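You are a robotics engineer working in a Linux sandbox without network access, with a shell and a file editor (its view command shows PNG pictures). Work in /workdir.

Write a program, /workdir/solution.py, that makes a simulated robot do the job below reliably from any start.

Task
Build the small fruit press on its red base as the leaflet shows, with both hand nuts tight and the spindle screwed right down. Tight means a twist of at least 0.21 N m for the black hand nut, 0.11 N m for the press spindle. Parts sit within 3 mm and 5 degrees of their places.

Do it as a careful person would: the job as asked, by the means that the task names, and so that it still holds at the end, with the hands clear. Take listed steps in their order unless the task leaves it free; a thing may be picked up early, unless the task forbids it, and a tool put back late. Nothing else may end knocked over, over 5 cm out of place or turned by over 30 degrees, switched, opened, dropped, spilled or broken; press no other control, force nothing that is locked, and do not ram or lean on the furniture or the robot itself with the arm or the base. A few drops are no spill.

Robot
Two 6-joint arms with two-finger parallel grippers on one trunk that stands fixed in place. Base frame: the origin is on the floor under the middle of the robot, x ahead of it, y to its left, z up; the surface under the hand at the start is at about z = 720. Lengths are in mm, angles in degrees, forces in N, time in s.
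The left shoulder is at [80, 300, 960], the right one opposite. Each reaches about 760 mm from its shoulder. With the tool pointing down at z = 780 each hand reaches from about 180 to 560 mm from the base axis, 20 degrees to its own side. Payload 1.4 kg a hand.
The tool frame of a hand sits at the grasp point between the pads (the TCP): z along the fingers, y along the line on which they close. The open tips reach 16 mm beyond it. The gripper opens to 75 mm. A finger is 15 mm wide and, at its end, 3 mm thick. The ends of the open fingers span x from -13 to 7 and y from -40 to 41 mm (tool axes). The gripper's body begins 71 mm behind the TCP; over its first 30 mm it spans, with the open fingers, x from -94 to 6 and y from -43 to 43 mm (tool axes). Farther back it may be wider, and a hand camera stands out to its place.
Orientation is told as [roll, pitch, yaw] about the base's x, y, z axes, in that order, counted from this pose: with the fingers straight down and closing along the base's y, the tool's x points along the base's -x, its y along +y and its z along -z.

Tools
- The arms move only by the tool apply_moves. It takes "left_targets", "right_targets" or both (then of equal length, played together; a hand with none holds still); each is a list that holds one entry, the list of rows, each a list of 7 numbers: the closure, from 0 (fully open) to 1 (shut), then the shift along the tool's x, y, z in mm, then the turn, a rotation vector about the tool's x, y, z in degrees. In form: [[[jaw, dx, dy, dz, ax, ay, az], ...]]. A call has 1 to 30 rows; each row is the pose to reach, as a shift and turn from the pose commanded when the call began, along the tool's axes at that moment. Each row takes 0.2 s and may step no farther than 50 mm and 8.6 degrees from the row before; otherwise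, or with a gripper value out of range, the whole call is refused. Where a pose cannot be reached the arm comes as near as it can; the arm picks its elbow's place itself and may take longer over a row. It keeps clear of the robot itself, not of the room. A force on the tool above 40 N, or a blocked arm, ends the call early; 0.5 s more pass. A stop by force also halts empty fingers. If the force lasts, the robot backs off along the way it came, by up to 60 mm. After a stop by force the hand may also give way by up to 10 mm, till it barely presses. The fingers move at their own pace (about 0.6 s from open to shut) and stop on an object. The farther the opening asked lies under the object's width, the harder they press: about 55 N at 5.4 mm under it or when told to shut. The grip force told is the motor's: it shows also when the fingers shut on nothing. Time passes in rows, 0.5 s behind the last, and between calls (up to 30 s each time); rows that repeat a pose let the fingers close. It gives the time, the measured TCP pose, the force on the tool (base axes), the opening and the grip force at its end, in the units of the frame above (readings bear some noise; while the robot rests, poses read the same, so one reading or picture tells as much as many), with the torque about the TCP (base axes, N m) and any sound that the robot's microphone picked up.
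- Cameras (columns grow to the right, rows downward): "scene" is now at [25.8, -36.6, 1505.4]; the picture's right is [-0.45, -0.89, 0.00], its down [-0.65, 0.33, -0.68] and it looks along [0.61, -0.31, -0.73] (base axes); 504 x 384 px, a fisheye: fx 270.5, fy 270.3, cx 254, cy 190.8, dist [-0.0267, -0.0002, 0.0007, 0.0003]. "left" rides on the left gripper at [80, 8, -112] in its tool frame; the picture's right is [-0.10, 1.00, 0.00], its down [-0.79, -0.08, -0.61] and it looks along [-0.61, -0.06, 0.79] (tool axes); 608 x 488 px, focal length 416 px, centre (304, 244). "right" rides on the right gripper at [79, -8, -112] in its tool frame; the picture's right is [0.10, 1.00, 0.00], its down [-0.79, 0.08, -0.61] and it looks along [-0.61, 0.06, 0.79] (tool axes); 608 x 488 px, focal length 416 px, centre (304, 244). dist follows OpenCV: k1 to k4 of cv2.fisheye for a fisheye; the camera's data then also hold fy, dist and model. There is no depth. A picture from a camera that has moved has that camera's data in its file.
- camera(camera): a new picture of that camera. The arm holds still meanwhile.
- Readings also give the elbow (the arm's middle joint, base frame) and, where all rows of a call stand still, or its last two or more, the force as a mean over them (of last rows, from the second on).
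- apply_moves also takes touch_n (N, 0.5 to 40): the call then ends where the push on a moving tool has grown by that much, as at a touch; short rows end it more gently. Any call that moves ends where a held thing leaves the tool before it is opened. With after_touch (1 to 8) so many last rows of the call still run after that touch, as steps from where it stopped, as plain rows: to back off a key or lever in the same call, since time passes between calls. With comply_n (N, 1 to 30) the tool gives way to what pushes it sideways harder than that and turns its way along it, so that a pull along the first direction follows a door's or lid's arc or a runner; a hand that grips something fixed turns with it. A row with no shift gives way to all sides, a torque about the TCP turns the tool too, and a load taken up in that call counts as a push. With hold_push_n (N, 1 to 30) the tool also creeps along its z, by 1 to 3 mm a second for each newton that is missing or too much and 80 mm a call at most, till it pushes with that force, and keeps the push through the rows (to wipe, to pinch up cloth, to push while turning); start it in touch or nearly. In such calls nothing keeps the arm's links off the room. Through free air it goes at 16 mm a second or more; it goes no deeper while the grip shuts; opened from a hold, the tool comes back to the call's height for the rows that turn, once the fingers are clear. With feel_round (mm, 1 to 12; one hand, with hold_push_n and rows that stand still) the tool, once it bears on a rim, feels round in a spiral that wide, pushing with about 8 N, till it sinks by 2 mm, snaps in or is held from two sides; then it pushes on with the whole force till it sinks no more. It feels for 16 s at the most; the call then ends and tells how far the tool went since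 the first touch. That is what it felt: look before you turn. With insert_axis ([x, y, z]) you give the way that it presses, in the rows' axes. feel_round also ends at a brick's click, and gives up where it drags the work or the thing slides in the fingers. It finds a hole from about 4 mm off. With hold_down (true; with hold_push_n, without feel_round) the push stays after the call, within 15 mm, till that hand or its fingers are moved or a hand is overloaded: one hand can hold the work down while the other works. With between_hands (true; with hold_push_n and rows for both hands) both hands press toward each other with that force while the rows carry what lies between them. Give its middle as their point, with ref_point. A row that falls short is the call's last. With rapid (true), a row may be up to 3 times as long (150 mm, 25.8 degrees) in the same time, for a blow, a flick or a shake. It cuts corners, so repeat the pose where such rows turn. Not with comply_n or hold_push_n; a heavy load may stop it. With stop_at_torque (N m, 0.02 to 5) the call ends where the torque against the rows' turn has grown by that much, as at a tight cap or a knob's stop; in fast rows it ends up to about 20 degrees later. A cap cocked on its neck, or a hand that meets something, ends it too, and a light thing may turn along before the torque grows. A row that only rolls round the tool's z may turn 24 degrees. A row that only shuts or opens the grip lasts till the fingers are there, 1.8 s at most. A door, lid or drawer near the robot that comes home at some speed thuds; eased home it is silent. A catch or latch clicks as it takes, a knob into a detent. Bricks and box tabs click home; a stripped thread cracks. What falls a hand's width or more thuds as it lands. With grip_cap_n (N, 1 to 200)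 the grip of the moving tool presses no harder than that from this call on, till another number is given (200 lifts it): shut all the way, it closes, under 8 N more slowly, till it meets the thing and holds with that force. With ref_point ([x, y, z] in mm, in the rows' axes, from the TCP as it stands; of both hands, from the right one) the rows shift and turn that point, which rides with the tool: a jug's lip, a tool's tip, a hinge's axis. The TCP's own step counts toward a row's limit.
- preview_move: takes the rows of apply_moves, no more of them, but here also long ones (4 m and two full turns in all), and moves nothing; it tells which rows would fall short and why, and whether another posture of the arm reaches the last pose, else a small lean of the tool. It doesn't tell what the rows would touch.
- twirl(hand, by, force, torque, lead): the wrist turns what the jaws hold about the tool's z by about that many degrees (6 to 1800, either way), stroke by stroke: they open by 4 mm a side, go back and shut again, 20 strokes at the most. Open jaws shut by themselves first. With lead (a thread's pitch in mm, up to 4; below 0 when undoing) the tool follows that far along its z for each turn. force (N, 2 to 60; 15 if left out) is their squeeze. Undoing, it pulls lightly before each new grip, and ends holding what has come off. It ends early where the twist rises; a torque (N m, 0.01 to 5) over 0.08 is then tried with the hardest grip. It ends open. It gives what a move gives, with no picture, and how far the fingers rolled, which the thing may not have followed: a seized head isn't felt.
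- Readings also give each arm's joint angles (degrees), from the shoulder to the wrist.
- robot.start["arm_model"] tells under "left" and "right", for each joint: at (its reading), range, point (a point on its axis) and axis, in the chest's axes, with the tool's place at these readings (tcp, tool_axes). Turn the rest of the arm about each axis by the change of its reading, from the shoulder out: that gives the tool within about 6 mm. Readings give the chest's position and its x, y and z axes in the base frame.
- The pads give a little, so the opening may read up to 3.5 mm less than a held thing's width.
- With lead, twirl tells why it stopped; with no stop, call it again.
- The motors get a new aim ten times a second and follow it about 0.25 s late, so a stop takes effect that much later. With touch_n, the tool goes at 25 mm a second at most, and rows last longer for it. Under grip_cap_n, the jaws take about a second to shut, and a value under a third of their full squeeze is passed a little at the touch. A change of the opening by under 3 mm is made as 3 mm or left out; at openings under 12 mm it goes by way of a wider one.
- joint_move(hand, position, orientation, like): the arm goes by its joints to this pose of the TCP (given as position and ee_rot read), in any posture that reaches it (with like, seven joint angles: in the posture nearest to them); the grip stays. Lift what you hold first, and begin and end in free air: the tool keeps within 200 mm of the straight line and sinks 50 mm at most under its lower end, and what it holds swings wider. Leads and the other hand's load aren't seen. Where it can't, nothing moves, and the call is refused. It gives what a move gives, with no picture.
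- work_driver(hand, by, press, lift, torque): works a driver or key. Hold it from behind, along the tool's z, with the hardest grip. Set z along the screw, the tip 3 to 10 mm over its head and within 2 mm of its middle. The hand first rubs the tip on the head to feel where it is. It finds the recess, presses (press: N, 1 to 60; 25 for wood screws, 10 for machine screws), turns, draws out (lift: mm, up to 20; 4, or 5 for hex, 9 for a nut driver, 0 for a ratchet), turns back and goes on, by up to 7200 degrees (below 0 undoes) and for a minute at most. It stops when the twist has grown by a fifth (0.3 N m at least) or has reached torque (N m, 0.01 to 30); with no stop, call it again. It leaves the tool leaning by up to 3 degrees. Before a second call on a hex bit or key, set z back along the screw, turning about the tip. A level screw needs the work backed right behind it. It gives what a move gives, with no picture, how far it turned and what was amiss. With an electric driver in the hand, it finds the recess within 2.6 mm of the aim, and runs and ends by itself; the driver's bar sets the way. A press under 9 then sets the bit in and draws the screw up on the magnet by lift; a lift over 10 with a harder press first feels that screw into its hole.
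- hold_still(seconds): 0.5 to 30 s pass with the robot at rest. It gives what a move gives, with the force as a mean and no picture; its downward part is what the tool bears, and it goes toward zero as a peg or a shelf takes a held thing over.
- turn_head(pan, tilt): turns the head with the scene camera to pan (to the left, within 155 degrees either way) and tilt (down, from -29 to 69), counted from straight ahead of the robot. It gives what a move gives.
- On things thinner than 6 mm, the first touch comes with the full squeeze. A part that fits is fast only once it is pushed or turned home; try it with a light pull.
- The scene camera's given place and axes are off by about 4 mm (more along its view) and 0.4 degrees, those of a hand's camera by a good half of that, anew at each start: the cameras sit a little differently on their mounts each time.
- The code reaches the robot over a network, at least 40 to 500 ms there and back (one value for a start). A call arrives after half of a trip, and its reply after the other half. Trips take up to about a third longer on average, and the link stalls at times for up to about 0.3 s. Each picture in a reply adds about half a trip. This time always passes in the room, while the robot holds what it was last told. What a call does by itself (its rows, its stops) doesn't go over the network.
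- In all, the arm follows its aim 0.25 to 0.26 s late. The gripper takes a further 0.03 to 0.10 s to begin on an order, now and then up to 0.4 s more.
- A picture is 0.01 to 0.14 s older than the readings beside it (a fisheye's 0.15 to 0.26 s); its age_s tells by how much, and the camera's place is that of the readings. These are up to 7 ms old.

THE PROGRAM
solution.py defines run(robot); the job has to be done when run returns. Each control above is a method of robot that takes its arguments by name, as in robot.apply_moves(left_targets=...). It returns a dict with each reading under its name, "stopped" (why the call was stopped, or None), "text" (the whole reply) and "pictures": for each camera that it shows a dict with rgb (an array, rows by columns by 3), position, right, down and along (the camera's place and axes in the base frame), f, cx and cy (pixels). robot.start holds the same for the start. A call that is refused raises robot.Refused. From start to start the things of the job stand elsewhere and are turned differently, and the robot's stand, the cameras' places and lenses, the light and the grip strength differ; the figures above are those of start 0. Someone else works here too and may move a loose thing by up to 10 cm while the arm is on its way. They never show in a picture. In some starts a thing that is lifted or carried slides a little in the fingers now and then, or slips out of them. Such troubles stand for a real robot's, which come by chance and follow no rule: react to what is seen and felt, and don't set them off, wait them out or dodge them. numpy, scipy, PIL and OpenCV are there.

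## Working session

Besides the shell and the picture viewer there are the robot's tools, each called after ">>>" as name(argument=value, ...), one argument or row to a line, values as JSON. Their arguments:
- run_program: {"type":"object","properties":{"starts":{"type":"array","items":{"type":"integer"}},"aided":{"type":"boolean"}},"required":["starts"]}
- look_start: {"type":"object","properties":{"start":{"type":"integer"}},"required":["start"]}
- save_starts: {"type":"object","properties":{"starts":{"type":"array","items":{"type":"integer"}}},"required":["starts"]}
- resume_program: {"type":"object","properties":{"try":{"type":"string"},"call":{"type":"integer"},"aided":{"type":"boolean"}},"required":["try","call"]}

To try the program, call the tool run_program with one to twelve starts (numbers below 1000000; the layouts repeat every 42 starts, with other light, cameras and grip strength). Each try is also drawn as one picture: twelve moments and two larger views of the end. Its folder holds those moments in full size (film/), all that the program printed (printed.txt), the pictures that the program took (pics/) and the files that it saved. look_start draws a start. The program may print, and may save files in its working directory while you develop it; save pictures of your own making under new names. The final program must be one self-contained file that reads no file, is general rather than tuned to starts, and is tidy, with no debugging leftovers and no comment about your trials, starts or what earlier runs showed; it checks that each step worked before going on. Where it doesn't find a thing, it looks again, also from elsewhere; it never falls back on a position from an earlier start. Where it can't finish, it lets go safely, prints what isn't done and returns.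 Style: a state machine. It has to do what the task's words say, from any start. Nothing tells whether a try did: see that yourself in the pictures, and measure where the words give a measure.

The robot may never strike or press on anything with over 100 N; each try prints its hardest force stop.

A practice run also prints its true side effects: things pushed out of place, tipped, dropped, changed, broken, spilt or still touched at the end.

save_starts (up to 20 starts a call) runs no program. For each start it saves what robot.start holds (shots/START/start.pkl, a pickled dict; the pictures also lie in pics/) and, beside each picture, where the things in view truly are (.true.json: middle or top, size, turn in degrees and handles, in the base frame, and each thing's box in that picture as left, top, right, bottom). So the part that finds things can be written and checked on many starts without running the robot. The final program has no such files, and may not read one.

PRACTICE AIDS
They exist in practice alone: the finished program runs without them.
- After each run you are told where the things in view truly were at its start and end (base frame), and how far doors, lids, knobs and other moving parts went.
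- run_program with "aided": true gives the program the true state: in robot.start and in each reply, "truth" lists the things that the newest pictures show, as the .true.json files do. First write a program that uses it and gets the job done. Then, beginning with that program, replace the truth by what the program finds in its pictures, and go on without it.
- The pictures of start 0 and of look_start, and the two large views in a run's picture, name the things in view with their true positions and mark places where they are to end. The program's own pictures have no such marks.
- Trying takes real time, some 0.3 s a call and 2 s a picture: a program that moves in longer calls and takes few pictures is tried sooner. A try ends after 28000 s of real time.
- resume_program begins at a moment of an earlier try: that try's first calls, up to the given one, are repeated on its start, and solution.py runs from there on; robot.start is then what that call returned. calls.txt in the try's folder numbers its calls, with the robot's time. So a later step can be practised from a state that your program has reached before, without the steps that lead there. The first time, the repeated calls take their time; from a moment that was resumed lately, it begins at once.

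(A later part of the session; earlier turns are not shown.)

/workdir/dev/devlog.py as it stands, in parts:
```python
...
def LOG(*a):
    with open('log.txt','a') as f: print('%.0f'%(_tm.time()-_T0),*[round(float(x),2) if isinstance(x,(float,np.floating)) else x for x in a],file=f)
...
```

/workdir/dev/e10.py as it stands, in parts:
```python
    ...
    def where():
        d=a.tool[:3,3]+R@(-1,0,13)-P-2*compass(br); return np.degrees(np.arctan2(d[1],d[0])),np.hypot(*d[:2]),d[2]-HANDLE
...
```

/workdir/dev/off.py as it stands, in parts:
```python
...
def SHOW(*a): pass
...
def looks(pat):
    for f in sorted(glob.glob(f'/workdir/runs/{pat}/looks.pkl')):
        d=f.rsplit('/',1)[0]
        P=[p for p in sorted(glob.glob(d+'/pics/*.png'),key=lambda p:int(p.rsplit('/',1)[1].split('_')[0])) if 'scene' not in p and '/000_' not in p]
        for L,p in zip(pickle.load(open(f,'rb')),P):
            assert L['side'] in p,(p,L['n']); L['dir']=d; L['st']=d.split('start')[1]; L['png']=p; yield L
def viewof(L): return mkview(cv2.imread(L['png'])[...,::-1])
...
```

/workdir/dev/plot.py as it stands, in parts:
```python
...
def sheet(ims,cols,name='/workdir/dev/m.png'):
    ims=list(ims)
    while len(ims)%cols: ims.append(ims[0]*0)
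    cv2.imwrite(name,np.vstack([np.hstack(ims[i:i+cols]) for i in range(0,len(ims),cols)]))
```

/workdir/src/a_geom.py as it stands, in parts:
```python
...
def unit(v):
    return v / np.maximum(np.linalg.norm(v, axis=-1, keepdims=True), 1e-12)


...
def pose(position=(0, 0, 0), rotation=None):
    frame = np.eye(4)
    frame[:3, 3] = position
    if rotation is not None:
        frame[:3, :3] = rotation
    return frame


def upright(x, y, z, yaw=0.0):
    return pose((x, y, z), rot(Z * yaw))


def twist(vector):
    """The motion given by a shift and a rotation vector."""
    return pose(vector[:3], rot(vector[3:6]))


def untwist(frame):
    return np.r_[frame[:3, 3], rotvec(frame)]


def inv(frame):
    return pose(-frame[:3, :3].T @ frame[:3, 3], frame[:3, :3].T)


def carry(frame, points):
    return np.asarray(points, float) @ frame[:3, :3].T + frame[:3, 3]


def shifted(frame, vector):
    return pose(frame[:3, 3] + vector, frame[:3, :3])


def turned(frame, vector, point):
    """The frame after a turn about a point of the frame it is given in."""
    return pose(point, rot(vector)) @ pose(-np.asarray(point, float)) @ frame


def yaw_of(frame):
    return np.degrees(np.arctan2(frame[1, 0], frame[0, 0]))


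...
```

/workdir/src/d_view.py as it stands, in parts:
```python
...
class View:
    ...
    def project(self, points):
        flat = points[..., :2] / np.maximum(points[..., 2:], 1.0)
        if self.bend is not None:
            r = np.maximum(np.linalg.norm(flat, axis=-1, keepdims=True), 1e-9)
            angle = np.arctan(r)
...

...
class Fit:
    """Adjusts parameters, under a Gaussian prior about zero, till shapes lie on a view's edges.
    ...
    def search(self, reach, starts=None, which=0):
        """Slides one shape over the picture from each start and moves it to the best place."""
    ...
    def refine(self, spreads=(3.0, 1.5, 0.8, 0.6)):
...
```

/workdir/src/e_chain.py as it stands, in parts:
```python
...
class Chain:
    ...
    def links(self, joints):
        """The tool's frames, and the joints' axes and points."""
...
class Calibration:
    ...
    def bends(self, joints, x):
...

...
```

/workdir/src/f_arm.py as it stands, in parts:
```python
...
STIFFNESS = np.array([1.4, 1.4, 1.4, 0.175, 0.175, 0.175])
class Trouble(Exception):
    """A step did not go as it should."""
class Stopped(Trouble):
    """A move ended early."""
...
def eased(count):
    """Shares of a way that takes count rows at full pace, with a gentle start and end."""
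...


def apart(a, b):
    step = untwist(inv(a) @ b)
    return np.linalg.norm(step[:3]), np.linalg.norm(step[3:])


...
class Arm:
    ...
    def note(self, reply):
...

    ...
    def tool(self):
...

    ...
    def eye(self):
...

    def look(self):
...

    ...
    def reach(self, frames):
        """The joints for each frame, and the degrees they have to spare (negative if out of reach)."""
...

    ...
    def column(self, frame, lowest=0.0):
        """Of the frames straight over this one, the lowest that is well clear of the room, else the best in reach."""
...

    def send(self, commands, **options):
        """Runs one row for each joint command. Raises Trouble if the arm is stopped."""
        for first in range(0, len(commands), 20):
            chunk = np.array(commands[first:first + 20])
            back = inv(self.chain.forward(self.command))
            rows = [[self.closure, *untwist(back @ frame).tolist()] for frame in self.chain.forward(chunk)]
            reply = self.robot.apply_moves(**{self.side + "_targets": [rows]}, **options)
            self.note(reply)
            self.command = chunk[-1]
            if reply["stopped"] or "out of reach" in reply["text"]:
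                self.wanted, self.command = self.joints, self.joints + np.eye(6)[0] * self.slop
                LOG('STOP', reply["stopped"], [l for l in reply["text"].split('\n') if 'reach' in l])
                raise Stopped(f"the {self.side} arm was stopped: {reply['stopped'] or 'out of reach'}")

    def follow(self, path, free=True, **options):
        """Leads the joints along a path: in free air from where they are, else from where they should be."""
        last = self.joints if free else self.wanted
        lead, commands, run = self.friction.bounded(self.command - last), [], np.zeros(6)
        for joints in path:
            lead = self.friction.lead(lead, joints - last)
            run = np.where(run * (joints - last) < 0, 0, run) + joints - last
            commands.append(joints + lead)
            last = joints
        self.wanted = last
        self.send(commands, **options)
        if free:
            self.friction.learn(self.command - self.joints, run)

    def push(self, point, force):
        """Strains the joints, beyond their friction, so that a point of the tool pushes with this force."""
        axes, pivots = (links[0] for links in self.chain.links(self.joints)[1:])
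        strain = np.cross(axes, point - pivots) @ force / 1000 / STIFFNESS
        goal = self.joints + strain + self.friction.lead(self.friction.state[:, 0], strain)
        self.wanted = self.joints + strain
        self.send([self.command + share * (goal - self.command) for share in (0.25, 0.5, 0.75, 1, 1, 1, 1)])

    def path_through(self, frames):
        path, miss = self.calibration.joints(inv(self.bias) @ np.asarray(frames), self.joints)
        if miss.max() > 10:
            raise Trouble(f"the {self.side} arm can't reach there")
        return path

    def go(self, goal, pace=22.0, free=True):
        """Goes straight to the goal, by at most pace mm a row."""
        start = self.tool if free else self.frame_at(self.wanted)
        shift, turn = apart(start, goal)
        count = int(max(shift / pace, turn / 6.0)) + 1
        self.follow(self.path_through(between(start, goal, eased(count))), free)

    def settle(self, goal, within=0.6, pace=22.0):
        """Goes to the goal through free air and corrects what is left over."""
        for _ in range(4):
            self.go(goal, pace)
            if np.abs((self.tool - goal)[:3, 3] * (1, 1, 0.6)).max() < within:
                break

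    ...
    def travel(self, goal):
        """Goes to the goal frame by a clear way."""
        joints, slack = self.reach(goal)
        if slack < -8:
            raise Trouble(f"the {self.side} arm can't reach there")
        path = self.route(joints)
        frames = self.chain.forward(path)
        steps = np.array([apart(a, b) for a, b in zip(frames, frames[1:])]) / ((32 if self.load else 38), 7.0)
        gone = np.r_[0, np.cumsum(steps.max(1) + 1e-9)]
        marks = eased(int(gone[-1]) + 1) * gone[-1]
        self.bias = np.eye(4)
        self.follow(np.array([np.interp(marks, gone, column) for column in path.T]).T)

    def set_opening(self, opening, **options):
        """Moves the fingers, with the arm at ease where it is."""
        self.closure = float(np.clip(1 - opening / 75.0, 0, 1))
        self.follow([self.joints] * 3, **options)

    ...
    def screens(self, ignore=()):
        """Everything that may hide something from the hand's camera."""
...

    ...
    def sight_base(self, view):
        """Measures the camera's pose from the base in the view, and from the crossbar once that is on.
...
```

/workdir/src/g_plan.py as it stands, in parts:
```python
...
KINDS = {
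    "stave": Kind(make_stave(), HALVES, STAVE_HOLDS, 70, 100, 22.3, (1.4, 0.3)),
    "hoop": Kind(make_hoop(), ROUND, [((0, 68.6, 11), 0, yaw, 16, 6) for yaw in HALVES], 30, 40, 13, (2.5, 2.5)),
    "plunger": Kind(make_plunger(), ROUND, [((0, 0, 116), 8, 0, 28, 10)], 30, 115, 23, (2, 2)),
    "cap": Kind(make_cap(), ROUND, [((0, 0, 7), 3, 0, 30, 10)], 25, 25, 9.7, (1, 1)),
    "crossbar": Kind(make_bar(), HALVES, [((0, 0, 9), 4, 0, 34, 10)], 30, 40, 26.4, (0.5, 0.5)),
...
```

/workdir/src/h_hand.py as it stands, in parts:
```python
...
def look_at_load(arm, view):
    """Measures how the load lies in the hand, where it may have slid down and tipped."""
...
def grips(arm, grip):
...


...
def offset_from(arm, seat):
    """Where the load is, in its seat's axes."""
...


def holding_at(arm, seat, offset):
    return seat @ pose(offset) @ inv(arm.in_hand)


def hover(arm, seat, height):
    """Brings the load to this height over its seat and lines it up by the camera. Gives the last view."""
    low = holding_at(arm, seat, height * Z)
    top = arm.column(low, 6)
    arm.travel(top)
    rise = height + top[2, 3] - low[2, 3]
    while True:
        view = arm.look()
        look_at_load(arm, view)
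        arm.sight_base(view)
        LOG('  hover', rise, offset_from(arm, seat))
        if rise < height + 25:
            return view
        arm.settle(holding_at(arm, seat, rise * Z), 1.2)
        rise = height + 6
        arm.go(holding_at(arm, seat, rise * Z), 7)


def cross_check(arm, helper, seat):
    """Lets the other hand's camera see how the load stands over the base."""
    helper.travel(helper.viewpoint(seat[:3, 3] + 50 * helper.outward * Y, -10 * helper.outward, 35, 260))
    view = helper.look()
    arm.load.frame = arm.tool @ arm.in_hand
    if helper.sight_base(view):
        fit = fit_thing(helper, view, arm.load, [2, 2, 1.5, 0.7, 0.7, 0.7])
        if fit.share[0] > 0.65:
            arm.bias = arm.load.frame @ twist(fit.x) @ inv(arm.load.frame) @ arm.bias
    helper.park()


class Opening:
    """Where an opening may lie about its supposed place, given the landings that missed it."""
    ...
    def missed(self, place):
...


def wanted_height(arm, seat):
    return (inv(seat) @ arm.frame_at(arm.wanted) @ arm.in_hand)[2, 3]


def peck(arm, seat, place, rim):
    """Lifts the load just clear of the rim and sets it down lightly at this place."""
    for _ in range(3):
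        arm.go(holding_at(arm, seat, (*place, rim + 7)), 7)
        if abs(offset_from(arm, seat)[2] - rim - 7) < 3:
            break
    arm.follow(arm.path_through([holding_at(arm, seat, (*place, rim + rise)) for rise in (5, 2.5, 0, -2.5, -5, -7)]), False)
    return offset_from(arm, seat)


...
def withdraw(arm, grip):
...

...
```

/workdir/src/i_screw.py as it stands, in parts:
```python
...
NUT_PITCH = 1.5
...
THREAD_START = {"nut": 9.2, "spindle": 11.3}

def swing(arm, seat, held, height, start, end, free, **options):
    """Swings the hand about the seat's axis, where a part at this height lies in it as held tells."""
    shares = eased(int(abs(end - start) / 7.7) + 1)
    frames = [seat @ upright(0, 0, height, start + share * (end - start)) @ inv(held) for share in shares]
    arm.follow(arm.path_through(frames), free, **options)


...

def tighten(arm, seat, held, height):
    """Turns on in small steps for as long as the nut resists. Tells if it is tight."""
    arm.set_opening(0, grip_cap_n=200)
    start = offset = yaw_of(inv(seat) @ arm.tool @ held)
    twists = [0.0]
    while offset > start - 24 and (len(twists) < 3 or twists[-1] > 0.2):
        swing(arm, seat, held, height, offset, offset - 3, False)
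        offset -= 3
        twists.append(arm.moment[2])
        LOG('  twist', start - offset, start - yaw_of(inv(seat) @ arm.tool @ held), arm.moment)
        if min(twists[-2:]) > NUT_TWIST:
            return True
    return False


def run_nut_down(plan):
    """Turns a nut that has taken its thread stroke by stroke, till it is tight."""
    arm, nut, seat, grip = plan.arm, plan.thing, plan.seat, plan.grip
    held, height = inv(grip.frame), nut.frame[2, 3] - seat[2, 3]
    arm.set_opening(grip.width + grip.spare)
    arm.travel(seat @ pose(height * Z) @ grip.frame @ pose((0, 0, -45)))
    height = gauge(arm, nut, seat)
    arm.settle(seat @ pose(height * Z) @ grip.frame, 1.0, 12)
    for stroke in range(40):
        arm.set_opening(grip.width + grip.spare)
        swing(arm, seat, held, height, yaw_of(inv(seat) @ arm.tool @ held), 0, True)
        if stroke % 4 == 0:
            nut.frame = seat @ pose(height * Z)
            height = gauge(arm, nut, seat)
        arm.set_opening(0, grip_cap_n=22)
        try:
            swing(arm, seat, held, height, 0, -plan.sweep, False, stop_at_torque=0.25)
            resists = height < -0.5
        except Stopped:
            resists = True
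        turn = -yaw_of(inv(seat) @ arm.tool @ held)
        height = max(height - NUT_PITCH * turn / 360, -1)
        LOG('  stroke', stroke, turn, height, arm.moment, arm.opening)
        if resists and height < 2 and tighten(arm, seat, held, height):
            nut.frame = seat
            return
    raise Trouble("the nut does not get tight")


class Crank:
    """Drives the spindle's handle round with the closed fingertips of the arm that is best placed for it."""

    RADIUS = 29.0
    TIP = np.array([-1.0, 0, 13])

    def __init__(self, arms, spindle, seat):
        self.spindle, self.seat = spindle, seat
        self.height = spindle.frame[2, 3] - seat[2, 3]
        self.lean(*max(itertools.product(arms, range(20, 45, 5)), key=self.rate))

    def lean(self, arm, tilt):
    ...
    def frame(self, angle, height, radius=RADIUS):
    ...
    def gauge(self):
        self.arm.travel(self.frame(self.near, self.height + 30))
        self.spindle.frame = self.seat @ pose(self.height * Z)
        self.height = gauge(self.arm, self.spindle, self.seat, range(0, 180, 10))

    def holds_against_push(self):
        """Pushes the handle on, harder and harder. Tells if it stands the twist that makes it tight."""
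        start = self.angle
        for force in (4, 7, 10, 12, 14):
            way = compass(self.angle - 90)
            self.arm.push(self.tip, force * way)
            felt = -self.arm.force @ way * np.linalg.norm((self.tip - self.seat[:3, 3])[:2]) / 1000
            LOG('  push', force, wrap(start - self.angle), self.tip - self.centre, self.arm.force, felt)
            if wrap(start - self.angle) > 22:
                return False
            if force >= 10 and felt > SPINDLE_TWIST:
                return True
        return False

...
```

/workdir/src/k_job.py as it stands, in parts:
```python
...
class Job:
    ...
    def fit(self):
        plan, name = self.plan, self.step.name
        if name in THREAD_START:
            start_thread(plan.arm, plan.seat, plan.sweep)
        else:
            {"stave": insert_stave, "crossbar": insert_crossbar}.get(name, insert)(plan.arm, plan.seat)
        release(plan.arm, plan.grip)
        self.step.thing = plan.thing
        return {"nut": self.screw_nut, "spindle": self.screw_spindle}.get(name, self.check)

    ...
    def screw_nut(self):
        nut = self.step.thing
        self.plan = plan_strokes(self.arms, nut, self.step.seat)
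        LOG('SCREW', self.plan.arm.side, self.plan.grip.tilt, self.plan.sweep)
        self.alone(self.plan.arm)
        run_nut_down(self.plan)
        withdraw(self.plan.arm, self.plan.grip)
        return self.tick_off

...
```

```bash
cd /workdir; cp -r src dev/src_030; python3 - <<'E'
def sub(f,a,b):
    s=open(f).read(); assert s.count(a)==1,(f,a,s.count(a)); open(f,'w').write(s.replace(a,b))
def cut(f,a,b,new):
    s=open(f).read(); i=s.index(a); j=s.index(b,i) if b else len(s); open(f,'w').write(s[:i]+new+s[j:])
F='src/f_arm.py'
cut(F,'    def send(self','    def follow(','''    def send(self, commands, **options):
        """Runs one row for each joint command, or more where the step is long. Raises Stopped if the arm is."""
        commands = np.vstack([self.command, np.clip(commands, self.chain.low, self.chain.high)])
        counts = strides(self.chain.forward(commands), 45, 8).astype(int) + 1
        commands = np.vstack([np.linspace(a, b, count + 1)[1:] for a, b, count in zip(commands, commands[1:], counts)])
        for first in range(0, len(commands), 20):
            chunk = commands[first:first + 20]
            back = inv(self.chain.forward(self.command))
            rows = [[self.closure, *untwist(back @ frame).tolist()] for frame in self.chain.forward(chunk)]
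            reply = self.robot.apply_moves(**{self.side + "_targets": [rows]}, **options)
            self.note(reply)
            self.command = chunk[-1]
            if reply["stopped"] or "out of reach" in reply["text"]:
                self.wanted, self.command = self.joints, self.joints + np.eye(6)[0] * self.slop
                LOG('STOP', reply["stopped"], [l for l in reply["text"].split('\\n') if 'reach' in l])
                raise Stopped(f"the {self.side} arm was stopped: {reply['stopped'] or 'out of reach'}")

''')
cut(F,'    def push(self','    def path_through','''    def bear(self, frames, point, forces):
        """Goes through the frames with the joints strained so that a point of the tool pushes with these forces."""
        path = self.path_through(frames)
        tools, axes, pivots = self.chain.links(path + self.calibration.bends(path, self.calibration.x))
        levers = (tools[:, :3, :3] @ point + tools[:, :3, 3])[:, None] - pivots
        torques = (np.cross(axes, levers) * np.reshape(forces, (-1, 1, 3))).sum(2) / 1000
        self.follow(path + torques / STIFFNESS, False)

''')
sub(F,'''def apart(a, b):
    step = untwist(inv(a) @ b)
    return np.linalg.norm(step[:3]), np.linalg.norm(step[3:])
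''','''def strides(frames, shift, turn):
    """How many rows of this shift or turn it takes from each frame to the next."""
    steps = np.array([untwist(inv(a) @ b) for a, b in zip(frames, frames[1:])])
    return np.maximum(np.linalg.norm(steps[:, :3], axis=1) / shift, np.linalg.norm(steps[:, 3:], axis=1) / turn)
''')
sub(F,'''        shift, turn = apart(start, goal)
        count = int(max(shift / pace, turn / 6.0)) + 1
''','''        count = int(strides([start, goal], pace, 6)[0]) + 1
''')
sub(F,'''        frames = self.chain.forward(path)
        steps = np.array([apart(a, b) for a, b in zip(frames, frames[1:])]) / ((32 if self.load else 38), 7.0)
        gone = np.r_[0, np.cumsum(steps.max(1) + 1e-9)]
''','''        gone = np.r_[0, np.cumsum(strides(self.chain.forward(path), 32 if self.load else 38, 7) + 1e-9)]
''')
sub(F,'if slack < -8:','if slack < -4:')
sub(F,'''    def set_opening(''','''    def back_off(self, distance=45.0):
        """Draws the hand back along its fingers, or more steeply where that is out of reach."""
        frames = np.array([shifted(self.tool, share * distance * unit(lift * Z - self.tool[:3, 2]))
                           for share in (1, 0.7) for lift in (0, 1, 10)])
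        self.go(frames[np.minimum(self.reach(frames)[1], 2).argmax()], 10)

    def set_opening(''')
H='src/h_hand.py'
cut(H,'def hover(','def cross_check','''def hover(arm, seat, height):
    """Brings the load to this height over its seat and lines it up by the camera. Gives the last view."""
    arm.travel(arm.column(holding_at(arm, seat, height * Z), 6))
    for _ in range(3):
        view = arm.look()
        look_at_load(arm, view)
        arm.sight_base(view)
        rise = offset_from(arm, seat)[2]
        LOG('  hover', offset_from(arm, seat))
        if rise < height + 25:
            return view
        arm.settle(holding_at(arm, seat, rise * Z), 1.2)
        arm.go(holding_at(arm, seat, (height + 6) * Z), 7)
    raise Trouble(f"the {arm.load.name} does not come down to its place")


''')
cut(H,'def wanted_height',None,'''def bear_on(arm, seat, offsets, forces):
    """Leads the load through offsets from its seat while its foot pushes with these forces, in the seat's axes."""
    arm.bear([holding_at(arm, seat, offset) for offset in offsets], arm.in_hand[:3, 3], np.dot(forces, seat[:3, :3].T))
    return offset_from(arm, seat)


def creep(arm, seat, step, force, end, lean=(0, 0, 0)):
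    """Edges the load on by steps under a steady force, till it is at the end or goes no further."""
    here = first = offset_from(arm, seat)[:3]
    way, stalls = unit(step), 0
    while here @ way < end and stalls < 2:
        anchor = np.where(force, here, first)
        offsets = [(*(anchor + share * step), *lean) for share in (0.5, 1, 1)]
        before, here = here, bear_on(arm, seat, offsets, force)[:3]
        stalls = 0 if (here - before) @ way > 0.25 * step @ way else stalls + 1
        LOG('   creep', here, arm.force)
    return here


def press(arm, seat):
    """Lowers the load, as it lies, till it bears on something. Tells how high it stays."""
    return creep(arm, seat, -4 * Z, -1.5 * Z, 6)[2]


def lift_to(arm, seat, offset):
    """Takes the load off what it bears on, and brings it to this offset in free air."""
    here = offset_from(arm, seat)
    if here[2] < offset[2] - 4:
        arm.go(holding_at(arm, seat, (*here[:2], offset[2], *here[3:])), 5, free=False)
    arm.settle(holding_at(arm, seat, offset), 1.0, 7, 2)


def peck(arm, seat, place, rim, rub=0.0):
    """Sets the load down lightly at this place, and rubs it to and fro along the seat's y with this force."""
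    lift_to(arm, seat, (*place, rim + 7, 0, 0, 0))
    rows = [(5, 0, 0), (2.5, 0, 0), (0, 0, 0), (-2, 0, 1), (-3.5, 0, 2)]
    if rub:
        rows += [(-3.5, share * rub, 3) for share in (0.5, 1, 1, 0, -1, -1, 0, 0.5, 0)]
    return bear_on(arm, seat, [(*place, rim + rise, 0, 0, 0) for rise, _, _ in rows], [(0, y, -z) for _, y, z in rows])


def insert(arm, seat, rub=0.0):
    """Tries the load on its seat's opening till it sinks in, and presses it home."""
    kind = KINDS[arm.load.name]
    opening = Opening(kind.play)
    for attempt in range(1, 25):
        aim = opening.aim()
        landing = peck(arm, seat, aim, kind.rim, rub * (attempt > 1))
        LOG('  peck', aim, landing, arm.force)
        height = press(arm, seat)
        if height < 4:
            return
        if height > kind.rim + 8:
            raise Trouble(f"something lies in the way of the {arm.load.name}")
        opening.missed(aim)
        if attempt % 4 == 0 or height < kind.rim - 5:
            lift_to(arm, seat, (*aim, kind.rim + 8, 0, 0, 0))
            look_at_load(arm, arm.look())
    raise Trouble(f"the {arm.load.name} does not go in")


def rock_in(arm, seat, across, way):
    """Sets the stave down leaning, so that one corner dips into the pocket, slides it along the seat's y
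    till that corner meets the wall, and rights it. Tells if it has sunk in."""
    rim, lean, shove = KINDS["stave"].rim, -5.0 * way * X, 2.5 * way * Y - 3 * Z
    lift_to(arm, seat, (across, -6 * way, rim + 8, *lean))
    LOG('  start', offset_from(arm, seat))
    rows = ((5.5, 0), (3, 0), (1, 0), (-1, 1), (-2, 2), (-2, 3))
    bear_on(arm, seat, [(across, -6 * way, rim + rise, *lean) for rise, _ in rows], [-force * Z for _, force in rows])
    corner = creep(arm, seat, 3 * way * Y, shove, 7, lean)
    if corner[1] * way >= 7:
        return False
    shares = np.linspace(0.2, 1, 5)
    landing = bear_on(arm, seat, [(*(corner + share * (way * Y - 4 * Z)), *(1 - share) * lean) for share in shares], shove)
    LOG('  righted', landing)
    return press(arm, seat) < rim - 12


def insert_stave(arm, seat):
    """Rocks the stave into its pocket. It slides forward or sideways: drawn backward, it would lift off."""
    forward = arm.tool[:3, 2] @ seat[:3, 1]
    for attempt, across in enumerate((0, 0, 2, -2, 1, -1, 4, -4, 3, -3, 0, 5.5, -5.5)):
        sunk = rock_in(arm, seat, across, np.sign(forward) if abs(forward) > 0.2 else (-1) ** attempt)
        LOG('  rock', attempt, offset_from(arm, seat), arm.force)
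        if sunk:
            return
        lift_to(arm, seat, (0, 0, KINDS["stave"].rim + 8, 0, 0, 0))
        look_at_load(arm, arm.look())
    raise Trouble("the stave does not go in")


def release(arm, grip):
    arm.follow([arm.joints] * 2, False)
    arm.load.frame = arm.tool @ arm.in_hand
    arm.load = None
    arm.set_opening(grip.width + grip.spare)
    arm.back_off()
''')
sub(H,'''    return seat @ pose(offset) @ inv(arm.in_hand)''','''    """The tool's frame that puts the load at this offset, a shift with or without a turn, from its seat."""
    return seat @ twist(np.r_[offset, 0, 0, 0]) @ inv(arm.in_hand)''')
sub(H,"lift_to(arm, seat, (*place, rim + 7, 0, 0, 0))","lift_to(arm, seat, (*place, rim + 7))")
sub(H,"(*place, rim + rise, 0, 0, 0)","(*place, rim + rise)")
sub(H,"(*aim, kind.rim + 8, 0, 0, 0)","(*aim, kind.rim + 8)")
sub(H,'''(0, 0, KINDS["stave"].rim + 8, 0, 0, 0)''','''(KINDS["stave"].rim + 8) * Z''')
sub(F,'''    def settle(self, goal, within=0.6, pace=22.0):
        """Goes to the goal through free air and corrects what is left over."""
        for _ in range(4):''','''    def settle(self, goal, within=0.6, pace=22.0, tries=4):
        """Goes to the goal through free air and corrects what is left over."""
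        for _ in range(tries):''')
S='src/i_screw.py'
cut(S,'def swing(','def tighten','''def arc(start, end):
    return start + eased(int(abs(end - start) / 7.7) + 1) * (end - start)


def swing(arm, seat, held, height, start, end, free, **options):
    """Swings the hand about the seat's axis, where a part at this height lies in it as held tells."""
    frames = [seat @ upright(0, 0, height, angle) @ inv(held) for angle in arc(start, end)]
    arm.follow(arm.path_through(frames), free, **options)


def start_thread(arm, seat, sweep):
    """Sets the load on its thread, turns it under a light push, and tries with a light pull if it has taken."""
    kind, start = KINDS[arm.load.name], THREAD_START[arm.load.name]
    opening, clear = Opening(kind.play), kind.rim + 10
    for _ in range(12):
        aim = opening.aim()
        axis = seat @ pose((*aim, 0))
        peck(arm, axis, (0, 0), kind.rim)
        height = press(arm, axis)
        LOG('  landed', aim, offset_from(arm, seat), arm.force)
        if height < start + 5:
            low = bear_on(arm, axis, [(0, 0, height - 2, 0, 0, angle) for angle in arc(0, -sweep)], -5 * Z)[2]
            swung = axis @ upright(0, 0, 0, -sweep)
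            high = creep(arm, swung, 4 * Z, 1.5 * Z, low + 6)[2]
            LOG('  turned', low, 'pulled', offset_from(arm, swung), arm.force)
            if high < low + 5:
                return
            lift_to(arm, swung, clear * Z)
            swing(arm, axis, arm.in_hand, clear, -sweep, 0, True)
        lift_to(arm, axis, clear * Z)
        opening.missed(aim)
        look_at_load(arm, arm.look())
    raise Trouble(f"the {arm.load.name} does not take its thread")


def gauge(arm, thing, seat, height):
    """Looks how high the thing stands on its thread, and how a handle is turned. Gives None if it isn't seen."""
    thing.frame = seat @ pose(height * Z)
    view = arm.look()
    arm.sight_base(view)
    placed, handle = inv(arm.eye) @ thing.frame, thing.name == "spindle"
    fit = Fit(view, [thing.shape], lambda x: [placed @ upright(*x)], [1, 1, 3, 90 if handle else 0.01], arm.screens([thing]))
    if handle:
        fit.search(14, [(0, 0, 0, yaw) for yaw in range(0, 180, 10)])
    fit.refine((4, 2.5, 1.5, 0.8, 0.6))
    LOG('  gauge', thing.name, fit.x, fit.found, fit.share, 'h', height + fit.x[2])
    SHOW(thing.name, view, fit)
    if fit.found[0] < 15 or fit.share[0] < 0.55:
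        return None
    thing.frame = thing.frame @ upright(*fit.x)
    return height + fit.x[2]


''')
cut(S,'def run_nut_down','class Crank','''def run_nut_down(plan):
    """Turns a nut that has taken its thread stroke by stroke, till it is tight."""
    arm, nut, seat, grip = plan.arm, plan.thing, plan.seat, plan.grip
    held, height, middle = inv(grip.frame), nut.frame[2, 3] - seat[2, 3], -plan.sweep / 2
    arm.set_opening(grip.width + grip.spare)
    arm.travel(seat @ upright(0, 0, height, middle) @ grip.frame @ pose((0, 0, -35)))
    height = gauge(arm, nut, seat, height)
    if height is None:
        raise Trouble("the nut is not on its thread")
    arm.settle(seat @ upright(0, 0, height, middle) @ grip.frame, 1.0, 12)
    angle, tight = middle, False
    for stroke in range(1, 41):
        swing(arm, seat, held, height, angle, 0, True)
        if stroke % 4 == 0:
            height = gauge(arm, nut, seat, height) or height
        arm.set_opening(0, grip_cap_n=22)
        if not grips(arm, grip):
            raise Trouble("the fingers missed the nut")
        try:
            swing(arm, seat, held, height, 0, -plan.sweep, False, stop_at_torque=0.25)
            resists = height < -0.5
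        except Stopped:
            resists = True
        angle = yaw_of(inv(seat) @ arm.tool @ held)
        height = max(height + NUT_PITCH * angle / 360, -1)
        LOG('  stroke', stroke, angle, height, arm.moment, arm.opening)
        tight = resists and height < 2 and tighten(arm, seat, held, height)
        arm.follow([arm.joints] * 2, False)
        arm.set_opening(grip.width + grip.spare)
        angle = yaw_of(inv(seat) @ arm.tool @ held)
        if tight:
            break
    swing(arm, seat, held, height, angle, middle, True)
    arm.back_off(35)
    height = gauge(arm, nut, seat, height) or height
    if not tight or height > 2:
        raise Trouble("the nut does not get tight")


''')
sub(S,'''        self.spindle.frame = self.seat @ pose(self.height * Z)
        self.height = gauge(self.arm, self.spindle, self.seat, range(0, 180, 10))
''','''        self.height = gauge(self.arm, self.spindle, self.seat, self.height)
        if self.height is None:
            raise Trouble("the spindle is not on its thread")
''')
sub(S,"self.arm.push(self.tip, force * way)","self.arm.bear([self.arm.tool] * 6, self.TIP, np.outer(np.minimum(np.arange(4, 10) / 6, 1), force * way))")
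K='src/k_job.py'
sub(K,'''            start_thread(plan.arm, plan.seat, plan.sweep)
        else:
            {"stave": insert_stave, "crossbar": insert_crossbar}.get(name, insert)(plan.arm, plan.seat)
''','''            start_thread(plan.arm, plan.seat, plan.sweep)
        elif name == "stave":
            insert_stave(plan.arm, plan.seat)
        else:
            insert(plan.arm, plan.seat, 3.0 * (name == "crossbar"))
''')
sub(K,"        withdraw(self.plan.arm, self.plan.grip)\n","")
E
python3 - <<'E'
import pickle,cv2,numpy as np
ims=[]
for st in (4,7,11,15):
    try: S=pickle.load(open(f'/workdir/runs/030_start{st}/shots.pkl','rb'))
    except Exception as e: print(st,e); continue
    print(st,[(s['tag'],s['side']) for s in S][:8])
    if st in(7,11):
        for s in S[1:5]: ims.append(np.ascontiguousarray(s['pic']['rgb'][::-1,::-1,::-1]))
        for s in (S[0],S[5]): ims.append(cv2.resize(np.ascontiguousarray(s['pic']['rgb'][...,::-1]),(608,488)))
cv2.imwrite('/workdir/dev/m.png',np.vstack([np.hstack(ims[i:i+3]) for i in range(0,12,3)]))
E
```

```text
4 [('first', 'scene'), ('start', 'left'), ('trouble1', 'left'), ('trouble2', 'left'), ('trouble3', 'left'), ('trouble4', 'left'), ('trouble5', 'left'), ('trouble6', 'left')]
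7 [('first', 'scene'), ('start', 'left'), ('start', 'left'), ('start', 'right'), ('start', 'right'), ('start', 'scene')]
11 [('first', 'scene'), ('start', 'left'), ('start', 'left'), ('start', 'right'), ('start', 'right'), ('start', 'scene'), ('held', 'right'), ('held', 'right')]
15 [('first', 'scene'), ('start', 'left'), ('start', 'left'), ('start', 'right'), ('start', 'right'), ('start', 'scene'), ('trouble1', 'left'), ('trouble1', 'left')]
```

View /workdir/dev/m.png

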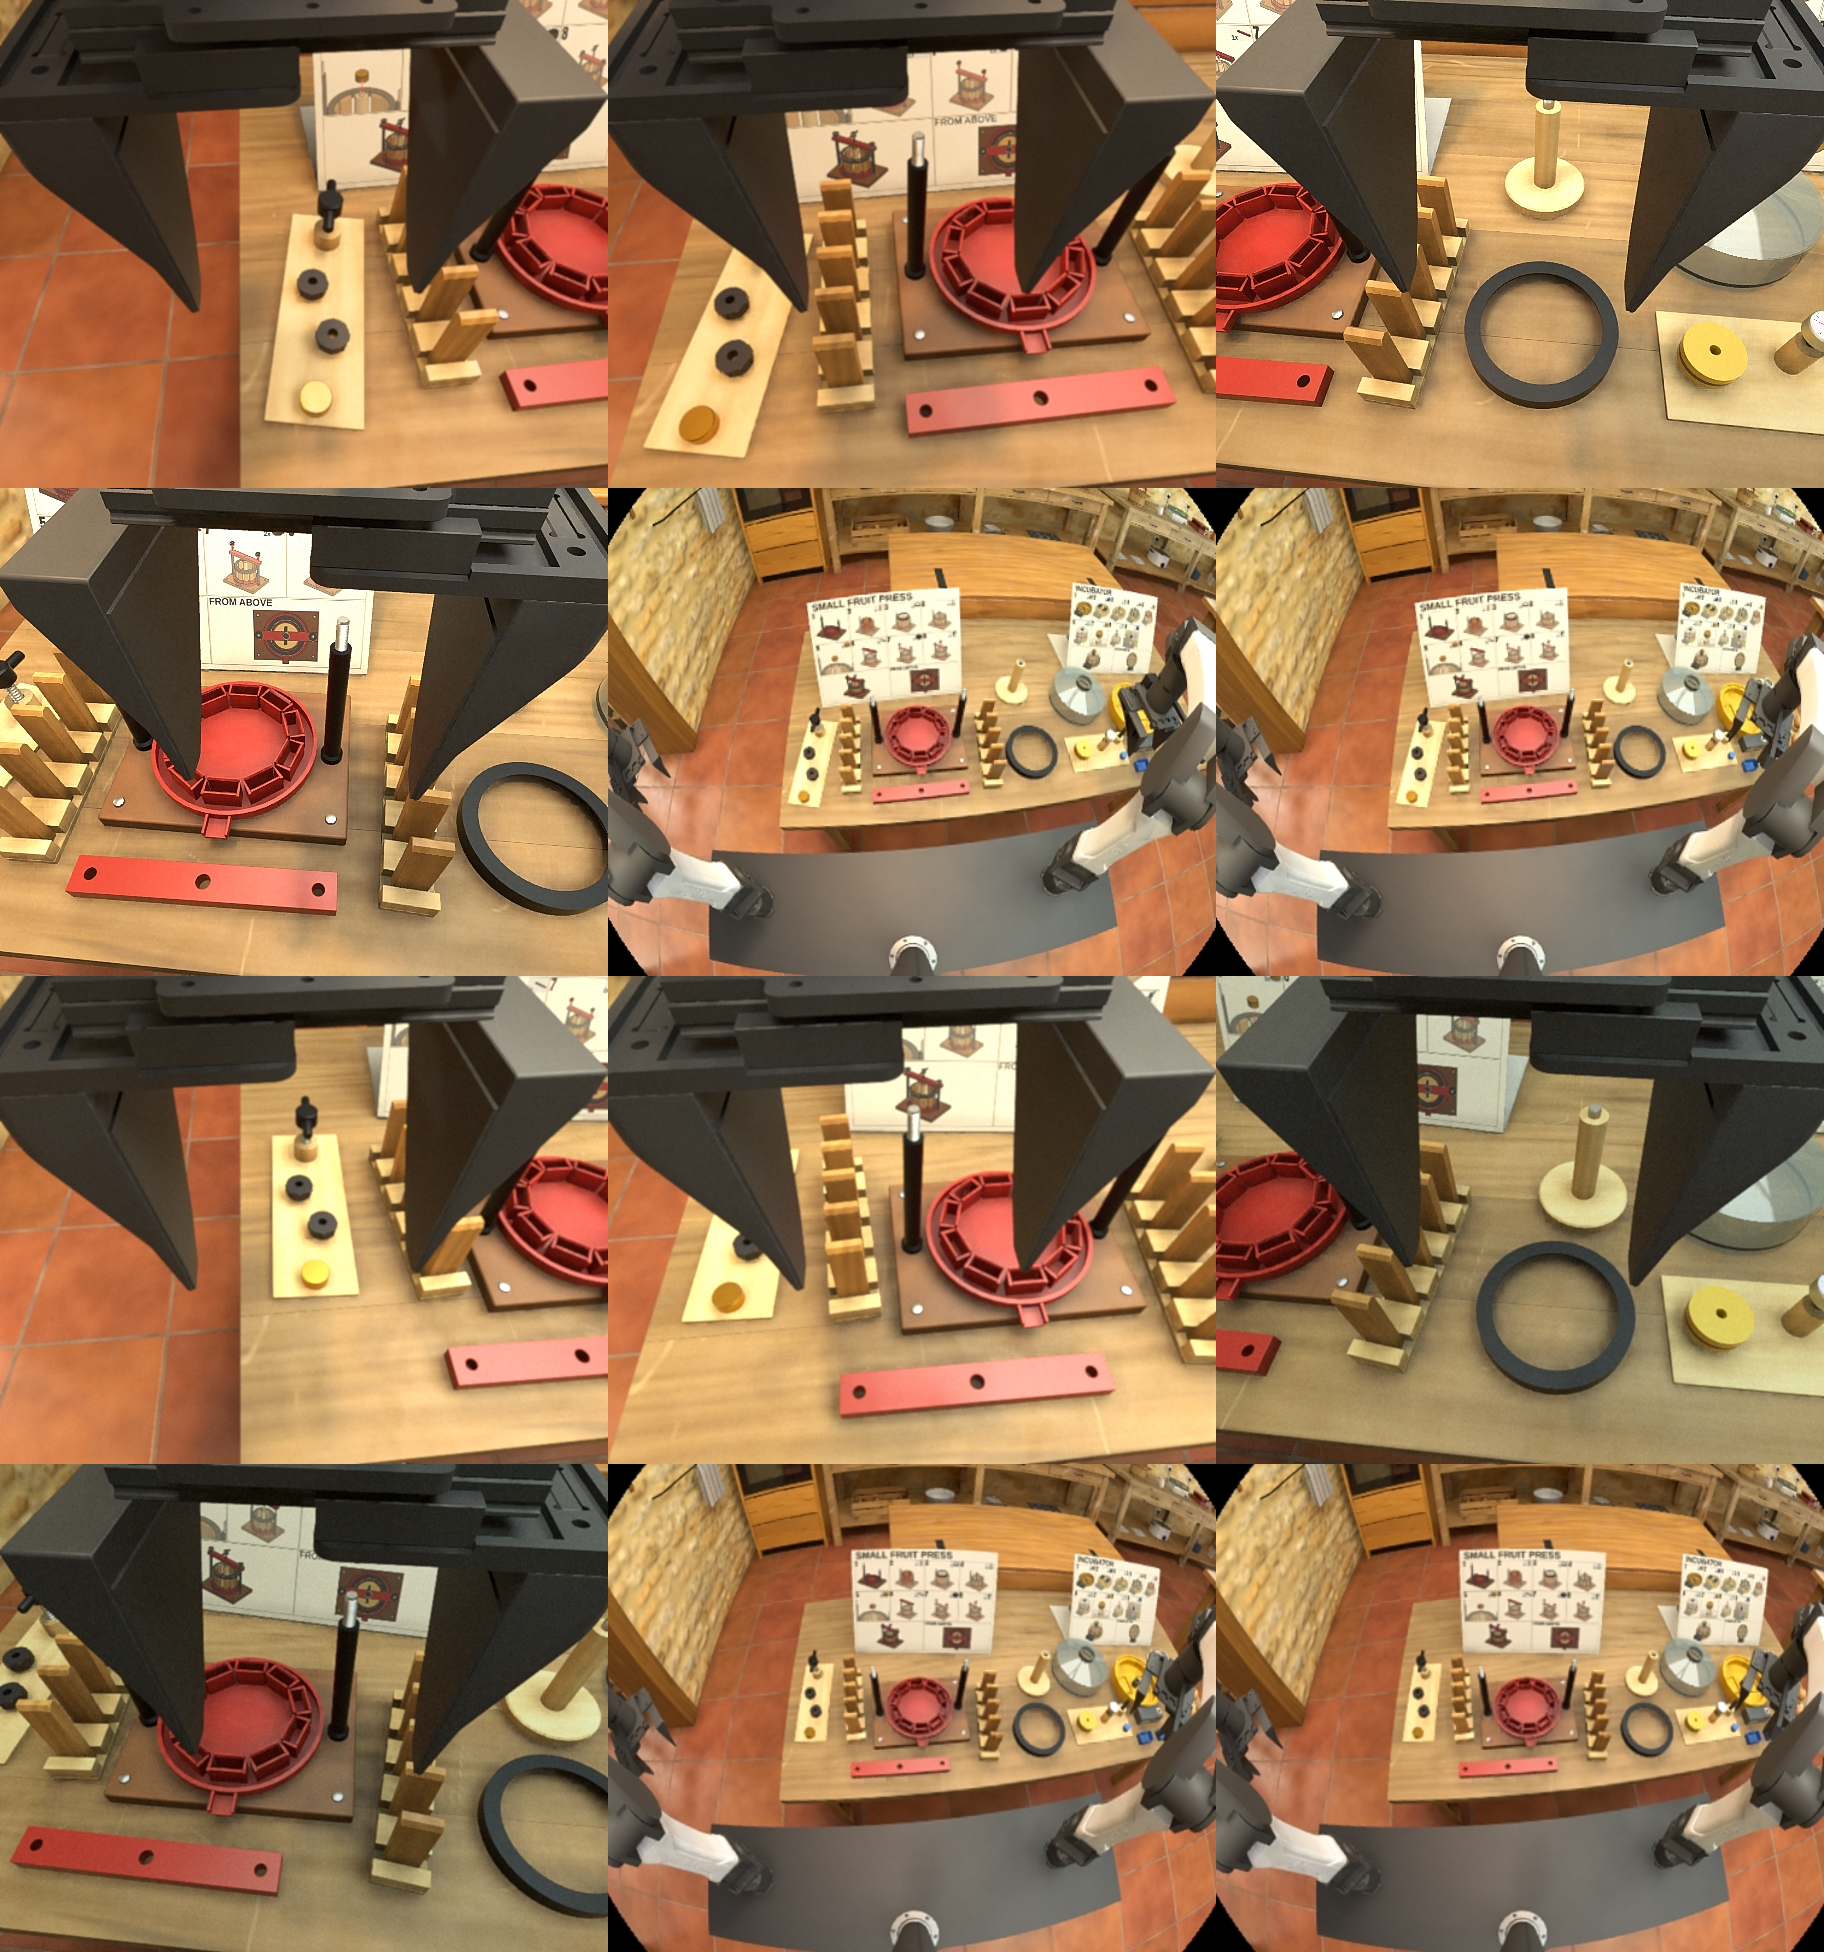

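```bash
cd /workdir; cat dev/e2.py; cat dev/ecommon.py; python3 - <<'E'
import pickle
S=pickle.load(open('/workdir/runs/030_start7/shots.pkl','rb'))
print(S[5]['truth'][:3]); print([t['name'] for t in S[5]['truth']]); print({k:v for k,v in S[0]['pic'].items() if k!='rgb'})
E
```

```text
REC=[]
def find_base(view,shape):
    f=Fit(view,[shape],lambda x:[inv(view.told)@upright(470+x[0],-40+x[1],TABLE,x[2])],[100,100,10])
    f.search(40,[(0,0,a) for a in range(-12,13,4)]); f.refine((1.5,0.8,0.6)); return view.told@f.scene(f.x)[0]
KIND={'oak stave':'stave','iron hoop':'hoop','wooden plunger':'plunger','brass thrust cap':'cap','black hand nut':'nut','red crossbar':'crossbar','press spindle':'spindle'}
def setup(robot):
    robot.turn_head(pan=-5,tilt=58)
    B=make_base(); W=upright(474,-59,720)
    room=Room(Thing('base',B,W)); room.far=720;room.right=-480
    arms=[Arm(robot,s,room) for s in ('left','right')]
    for a in arms: a.park()
    r=robot.camera(camera='scene')
    for t in r['truth']:
        if t['name'] in KIND:
            k=KIND[t['name']]; room.things.append(Thing(k,KINDS[k].shape,upright(*t['centre'][:2],t['foot_top_z'][0],t['yaw']+90*(k=='spindle'))))
    for sg in (1,-1):
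        st=[t for t in room.things if t.name=='stave' and sg*t.frame[1,3]>0]
        room.things.append(Thing('rack',make_rack(),upright(*np.mean([t.frame[:2,3] for t in st],0),720,yaw_of(st[0].frame))))
    if not any(t.name=='spindle' for t in room.things): room.things.append(Thing('spindle',KINDS['spindle'].shape,upright(577,247,726,9)))
    room.things.append(Thing('holder',make_holder(),[t for t in room.things if t.name=='spindle'][0].frame))
    for a in arms: a.calibrate(); LOG(a.calibration.x,a.friction.state.T); a.park()
    return room,arms
def staves(robot,room,arms):
    W=room.base.frame
    pockets=[W@upright(0,0,FLOOR,a)@pose((POCKET_RADIUS,0,0)) for a in (36,-36,108,-108,180,0,72,-72,144,-144)]
    plans=plan_staves(arms,[t for t in room.things if t.name=='stave'],pockets); last=None
    for p in plans:
        a=p.arm; LOG('STAVE',a.side,p.merit,p.grip.width,p.grip.tilt,p.thing.frame[:3,3],p.seat[:3,3])
        if last and last is not a: last.park()
        last=a; take(p); hover(a,p.seat,30)
        n=plans.index(p); err=lambda: untwist(inv(p.seat)@a.tool@a.in_hand)
        if n%3==2:
            a.go(p.seat@pose((0,1.5,23))@inv(a.in_hand),3); LOG('  before',err())
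            r=robot.apply_moves(**{a.side+'_targets':[[[1.0,0,0,0,0,0,0]]*3]},hold_push_n=8,feel_round=4,insert_axis=(a.tool[:3,:3].T@-Z).tolist())
            a.note(r); LOG('  feel',err(),a.force,r['t'],r['stopped'],[l for l in r['text'].split('\n') if not l.startswith(('left_','right_','chest','head','t:'))])
            a.wanted=a.joints; a.command=a.joints+a.friction.state[:,0]; a.friction.covariance[:,0,0]+=1
            if err()[2]>18: a.go(shifted(a.tool,25*Z)); a.settle(shifted(p.seat,28*Z)@inv(a.in_hand))
        off=np.zeros(3)
        for k,dy in enumerate((0,0,.5,-.5,0,1,-1,0,.5,-.5,1.5,-1.5)):
            if err()[2]<18.5: break
            if k:
                a.follow(a.path_through([p.seat@pose(off+(0,dy,z))@inv(a.in_hand) for z in (24,27,30)]))
            a.follow(a.path_through([p.seat@pose(off+(0,dy,z))@inv(a.in_hand) for z in (27,24.5,22,19.5,17,15)]),False)
            e=err(); LOG('  peck',k,dy,off,e); off[:2]-=0.6*(e[:2]-(0,dy))
        a.go(shifted(p.seat,-5*Z)@inv(a.in_hand),4,free=False); LOG('  seated',err(),a.force)
        if n<2:
            for d in ((0,0,-15,0,0,0),(0,0,-25,0,0,0),(10,0,-15,0,0,0),(-10,0,-15,0,0,0),(0,10,-15,0,0,0),(0,-10,-15,0,0,0),(0,0,-10,0,0,4),(0,0,-10,0,0,-4),(0,0,-10,3,0,0),(0,0,-10,-3,0,0),(0,0,-5,0,0,0)):
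                a.go(p.seat@twist(np.array(d,float))@inv(a.in_hand),5,free=False); a.follow([a.wanted]*3,False); REC.append((a.joints,a.command,a.force,a.moment,a.chain.links(a.joints))); DUMP('rec.pkl',REC); LOG('  probe',d,err(),a.force,a.moment)
        release(a,p.grip); p.thing.frame=p.seat; update(a,a.look(),p.thing,[2,2,3,2,2,2],10); LOG('  placed',untwist(inv(p.seat)@p.thing.frame))
    last.park()
def run(robot):
    room,arms=setup(robot); staves(robot,room,arms)
def named(room,n): return [t for t in room.things if t.name==n]
def begin(robot,arms,p):
    a=p.arm; LOG('MOVE',p.thing.name,a.side,p.merit,p.grip.width,p.grip.tilt,p.thing.frame[:3,3],p.seat[:3,3],yaw_of(p.seat),'t',robot.t)
    for b in arms:
        if b is not a and abs(b.tool[1,3])<450: b.park()
    take(p); return a
def end(robot,p):
    a=p.arm; release(a,p.grip); p.thing.frame=p.seat; v=a.look(); a.sight_base(v); fit=fit_thing(a,v,p.thing,[2,2,3,2,2,2],10); TRUE(robot,p.thing.name)
def arc(a,axis,grip,h,y0,y1,step=7.5):
    n=int(abs(y1-y0)/step)+1
    return [axis@upright(0,0,h,y0+s*(y1-y0))@grip.frame for s in eased(n)]
[{'name': 'brass thrust cap', 'centre': [334.0, 250.0, 733.0], 'size': [30.0, 30.0, 14.0], 'yaw': -100.0, 'tilt': 0, 'foot_top_z': [726.0, 740.0]}, {'name': 'oak stave', 'centre': [359.0, 121.0, 778.0], 'size': [12.0, 31.0, 100.0], 'yaw': 1.0, 'tilt': 0, 'foot_top_z': [728.0, 828.0]}, {'name': 'oak stave', 'centre': [402.0, 122.0, 778.0], 'size': [12.0, 31.0, 100.0], 'yaw': 1.0, 'tilt': 0, 'foot_top_z': [728.0, 828.0]}]
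['brass thrust cap', 'oak stave', 'oak stave', 'iron hoop', 'oak stave', 'oak stave', 'wooden plunger', 'oak stave', 'oak stave', 'oak stave', 'oak stave', 'oak stave', 'oak stave', 'red crossbar', 'black hand nut', 'black hand nut']
{'position': array([  23.3,   -6. , 1490.9]), 'right': array([-0.0867, -0.9962,  0.    ]), 'down': array([-0.844 ,  0.0735, -0.5312]), 'along': array([ 0.5292, -0.0461, -0.8472]), 'f': 270.5, 'cx': 254.0, 'cy': 190.8, 'fy': 270.3, 'dist': array([-0.0267, -0.0002,  0.0007,  0.0003]), 'model': 'fisheye', 'age_s': 0.225}
```

```bash
cd /workdir/dev; ls ../runs/030_start9 | grep nut | head -8; python3 - <<'E'
from off import *
ims=[]
for L in looks('030_start[79]'):
    T=[t for t in L['things'] if t[0]=='nut']; eye=L['tool']@L['mount']
    for t in T:
        c=carry(inv(eye)@t[1],12*Z)
        if 100<c[2]<190 and not L['load'] and abs(c[0])<40 and len(ims)<30:
            v=viewof(L); p=v.project(c); im=cv2.getRectSubPix((255*(cv2.imread(L['png'])/255.)**0.55).astype('u1'),(130,130),tuple(map(float,p)))[::-1,::-1]; ims.append(cv2.resize(im,None,fx=3,fy=3,interpolation=cv2.INTER_CUBIC))
print(len(ims)); sheet(ims[:3]+ims[-9::2][:5],4)
E
```

```text
f081_nut.jpg
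f082_nut.jpg
f085_nut.jpg
f086_nut.jpg
f087_nut.jpg
f088_nut.jpg
f089_nut.jpg
f090_nut.jpg
30
```

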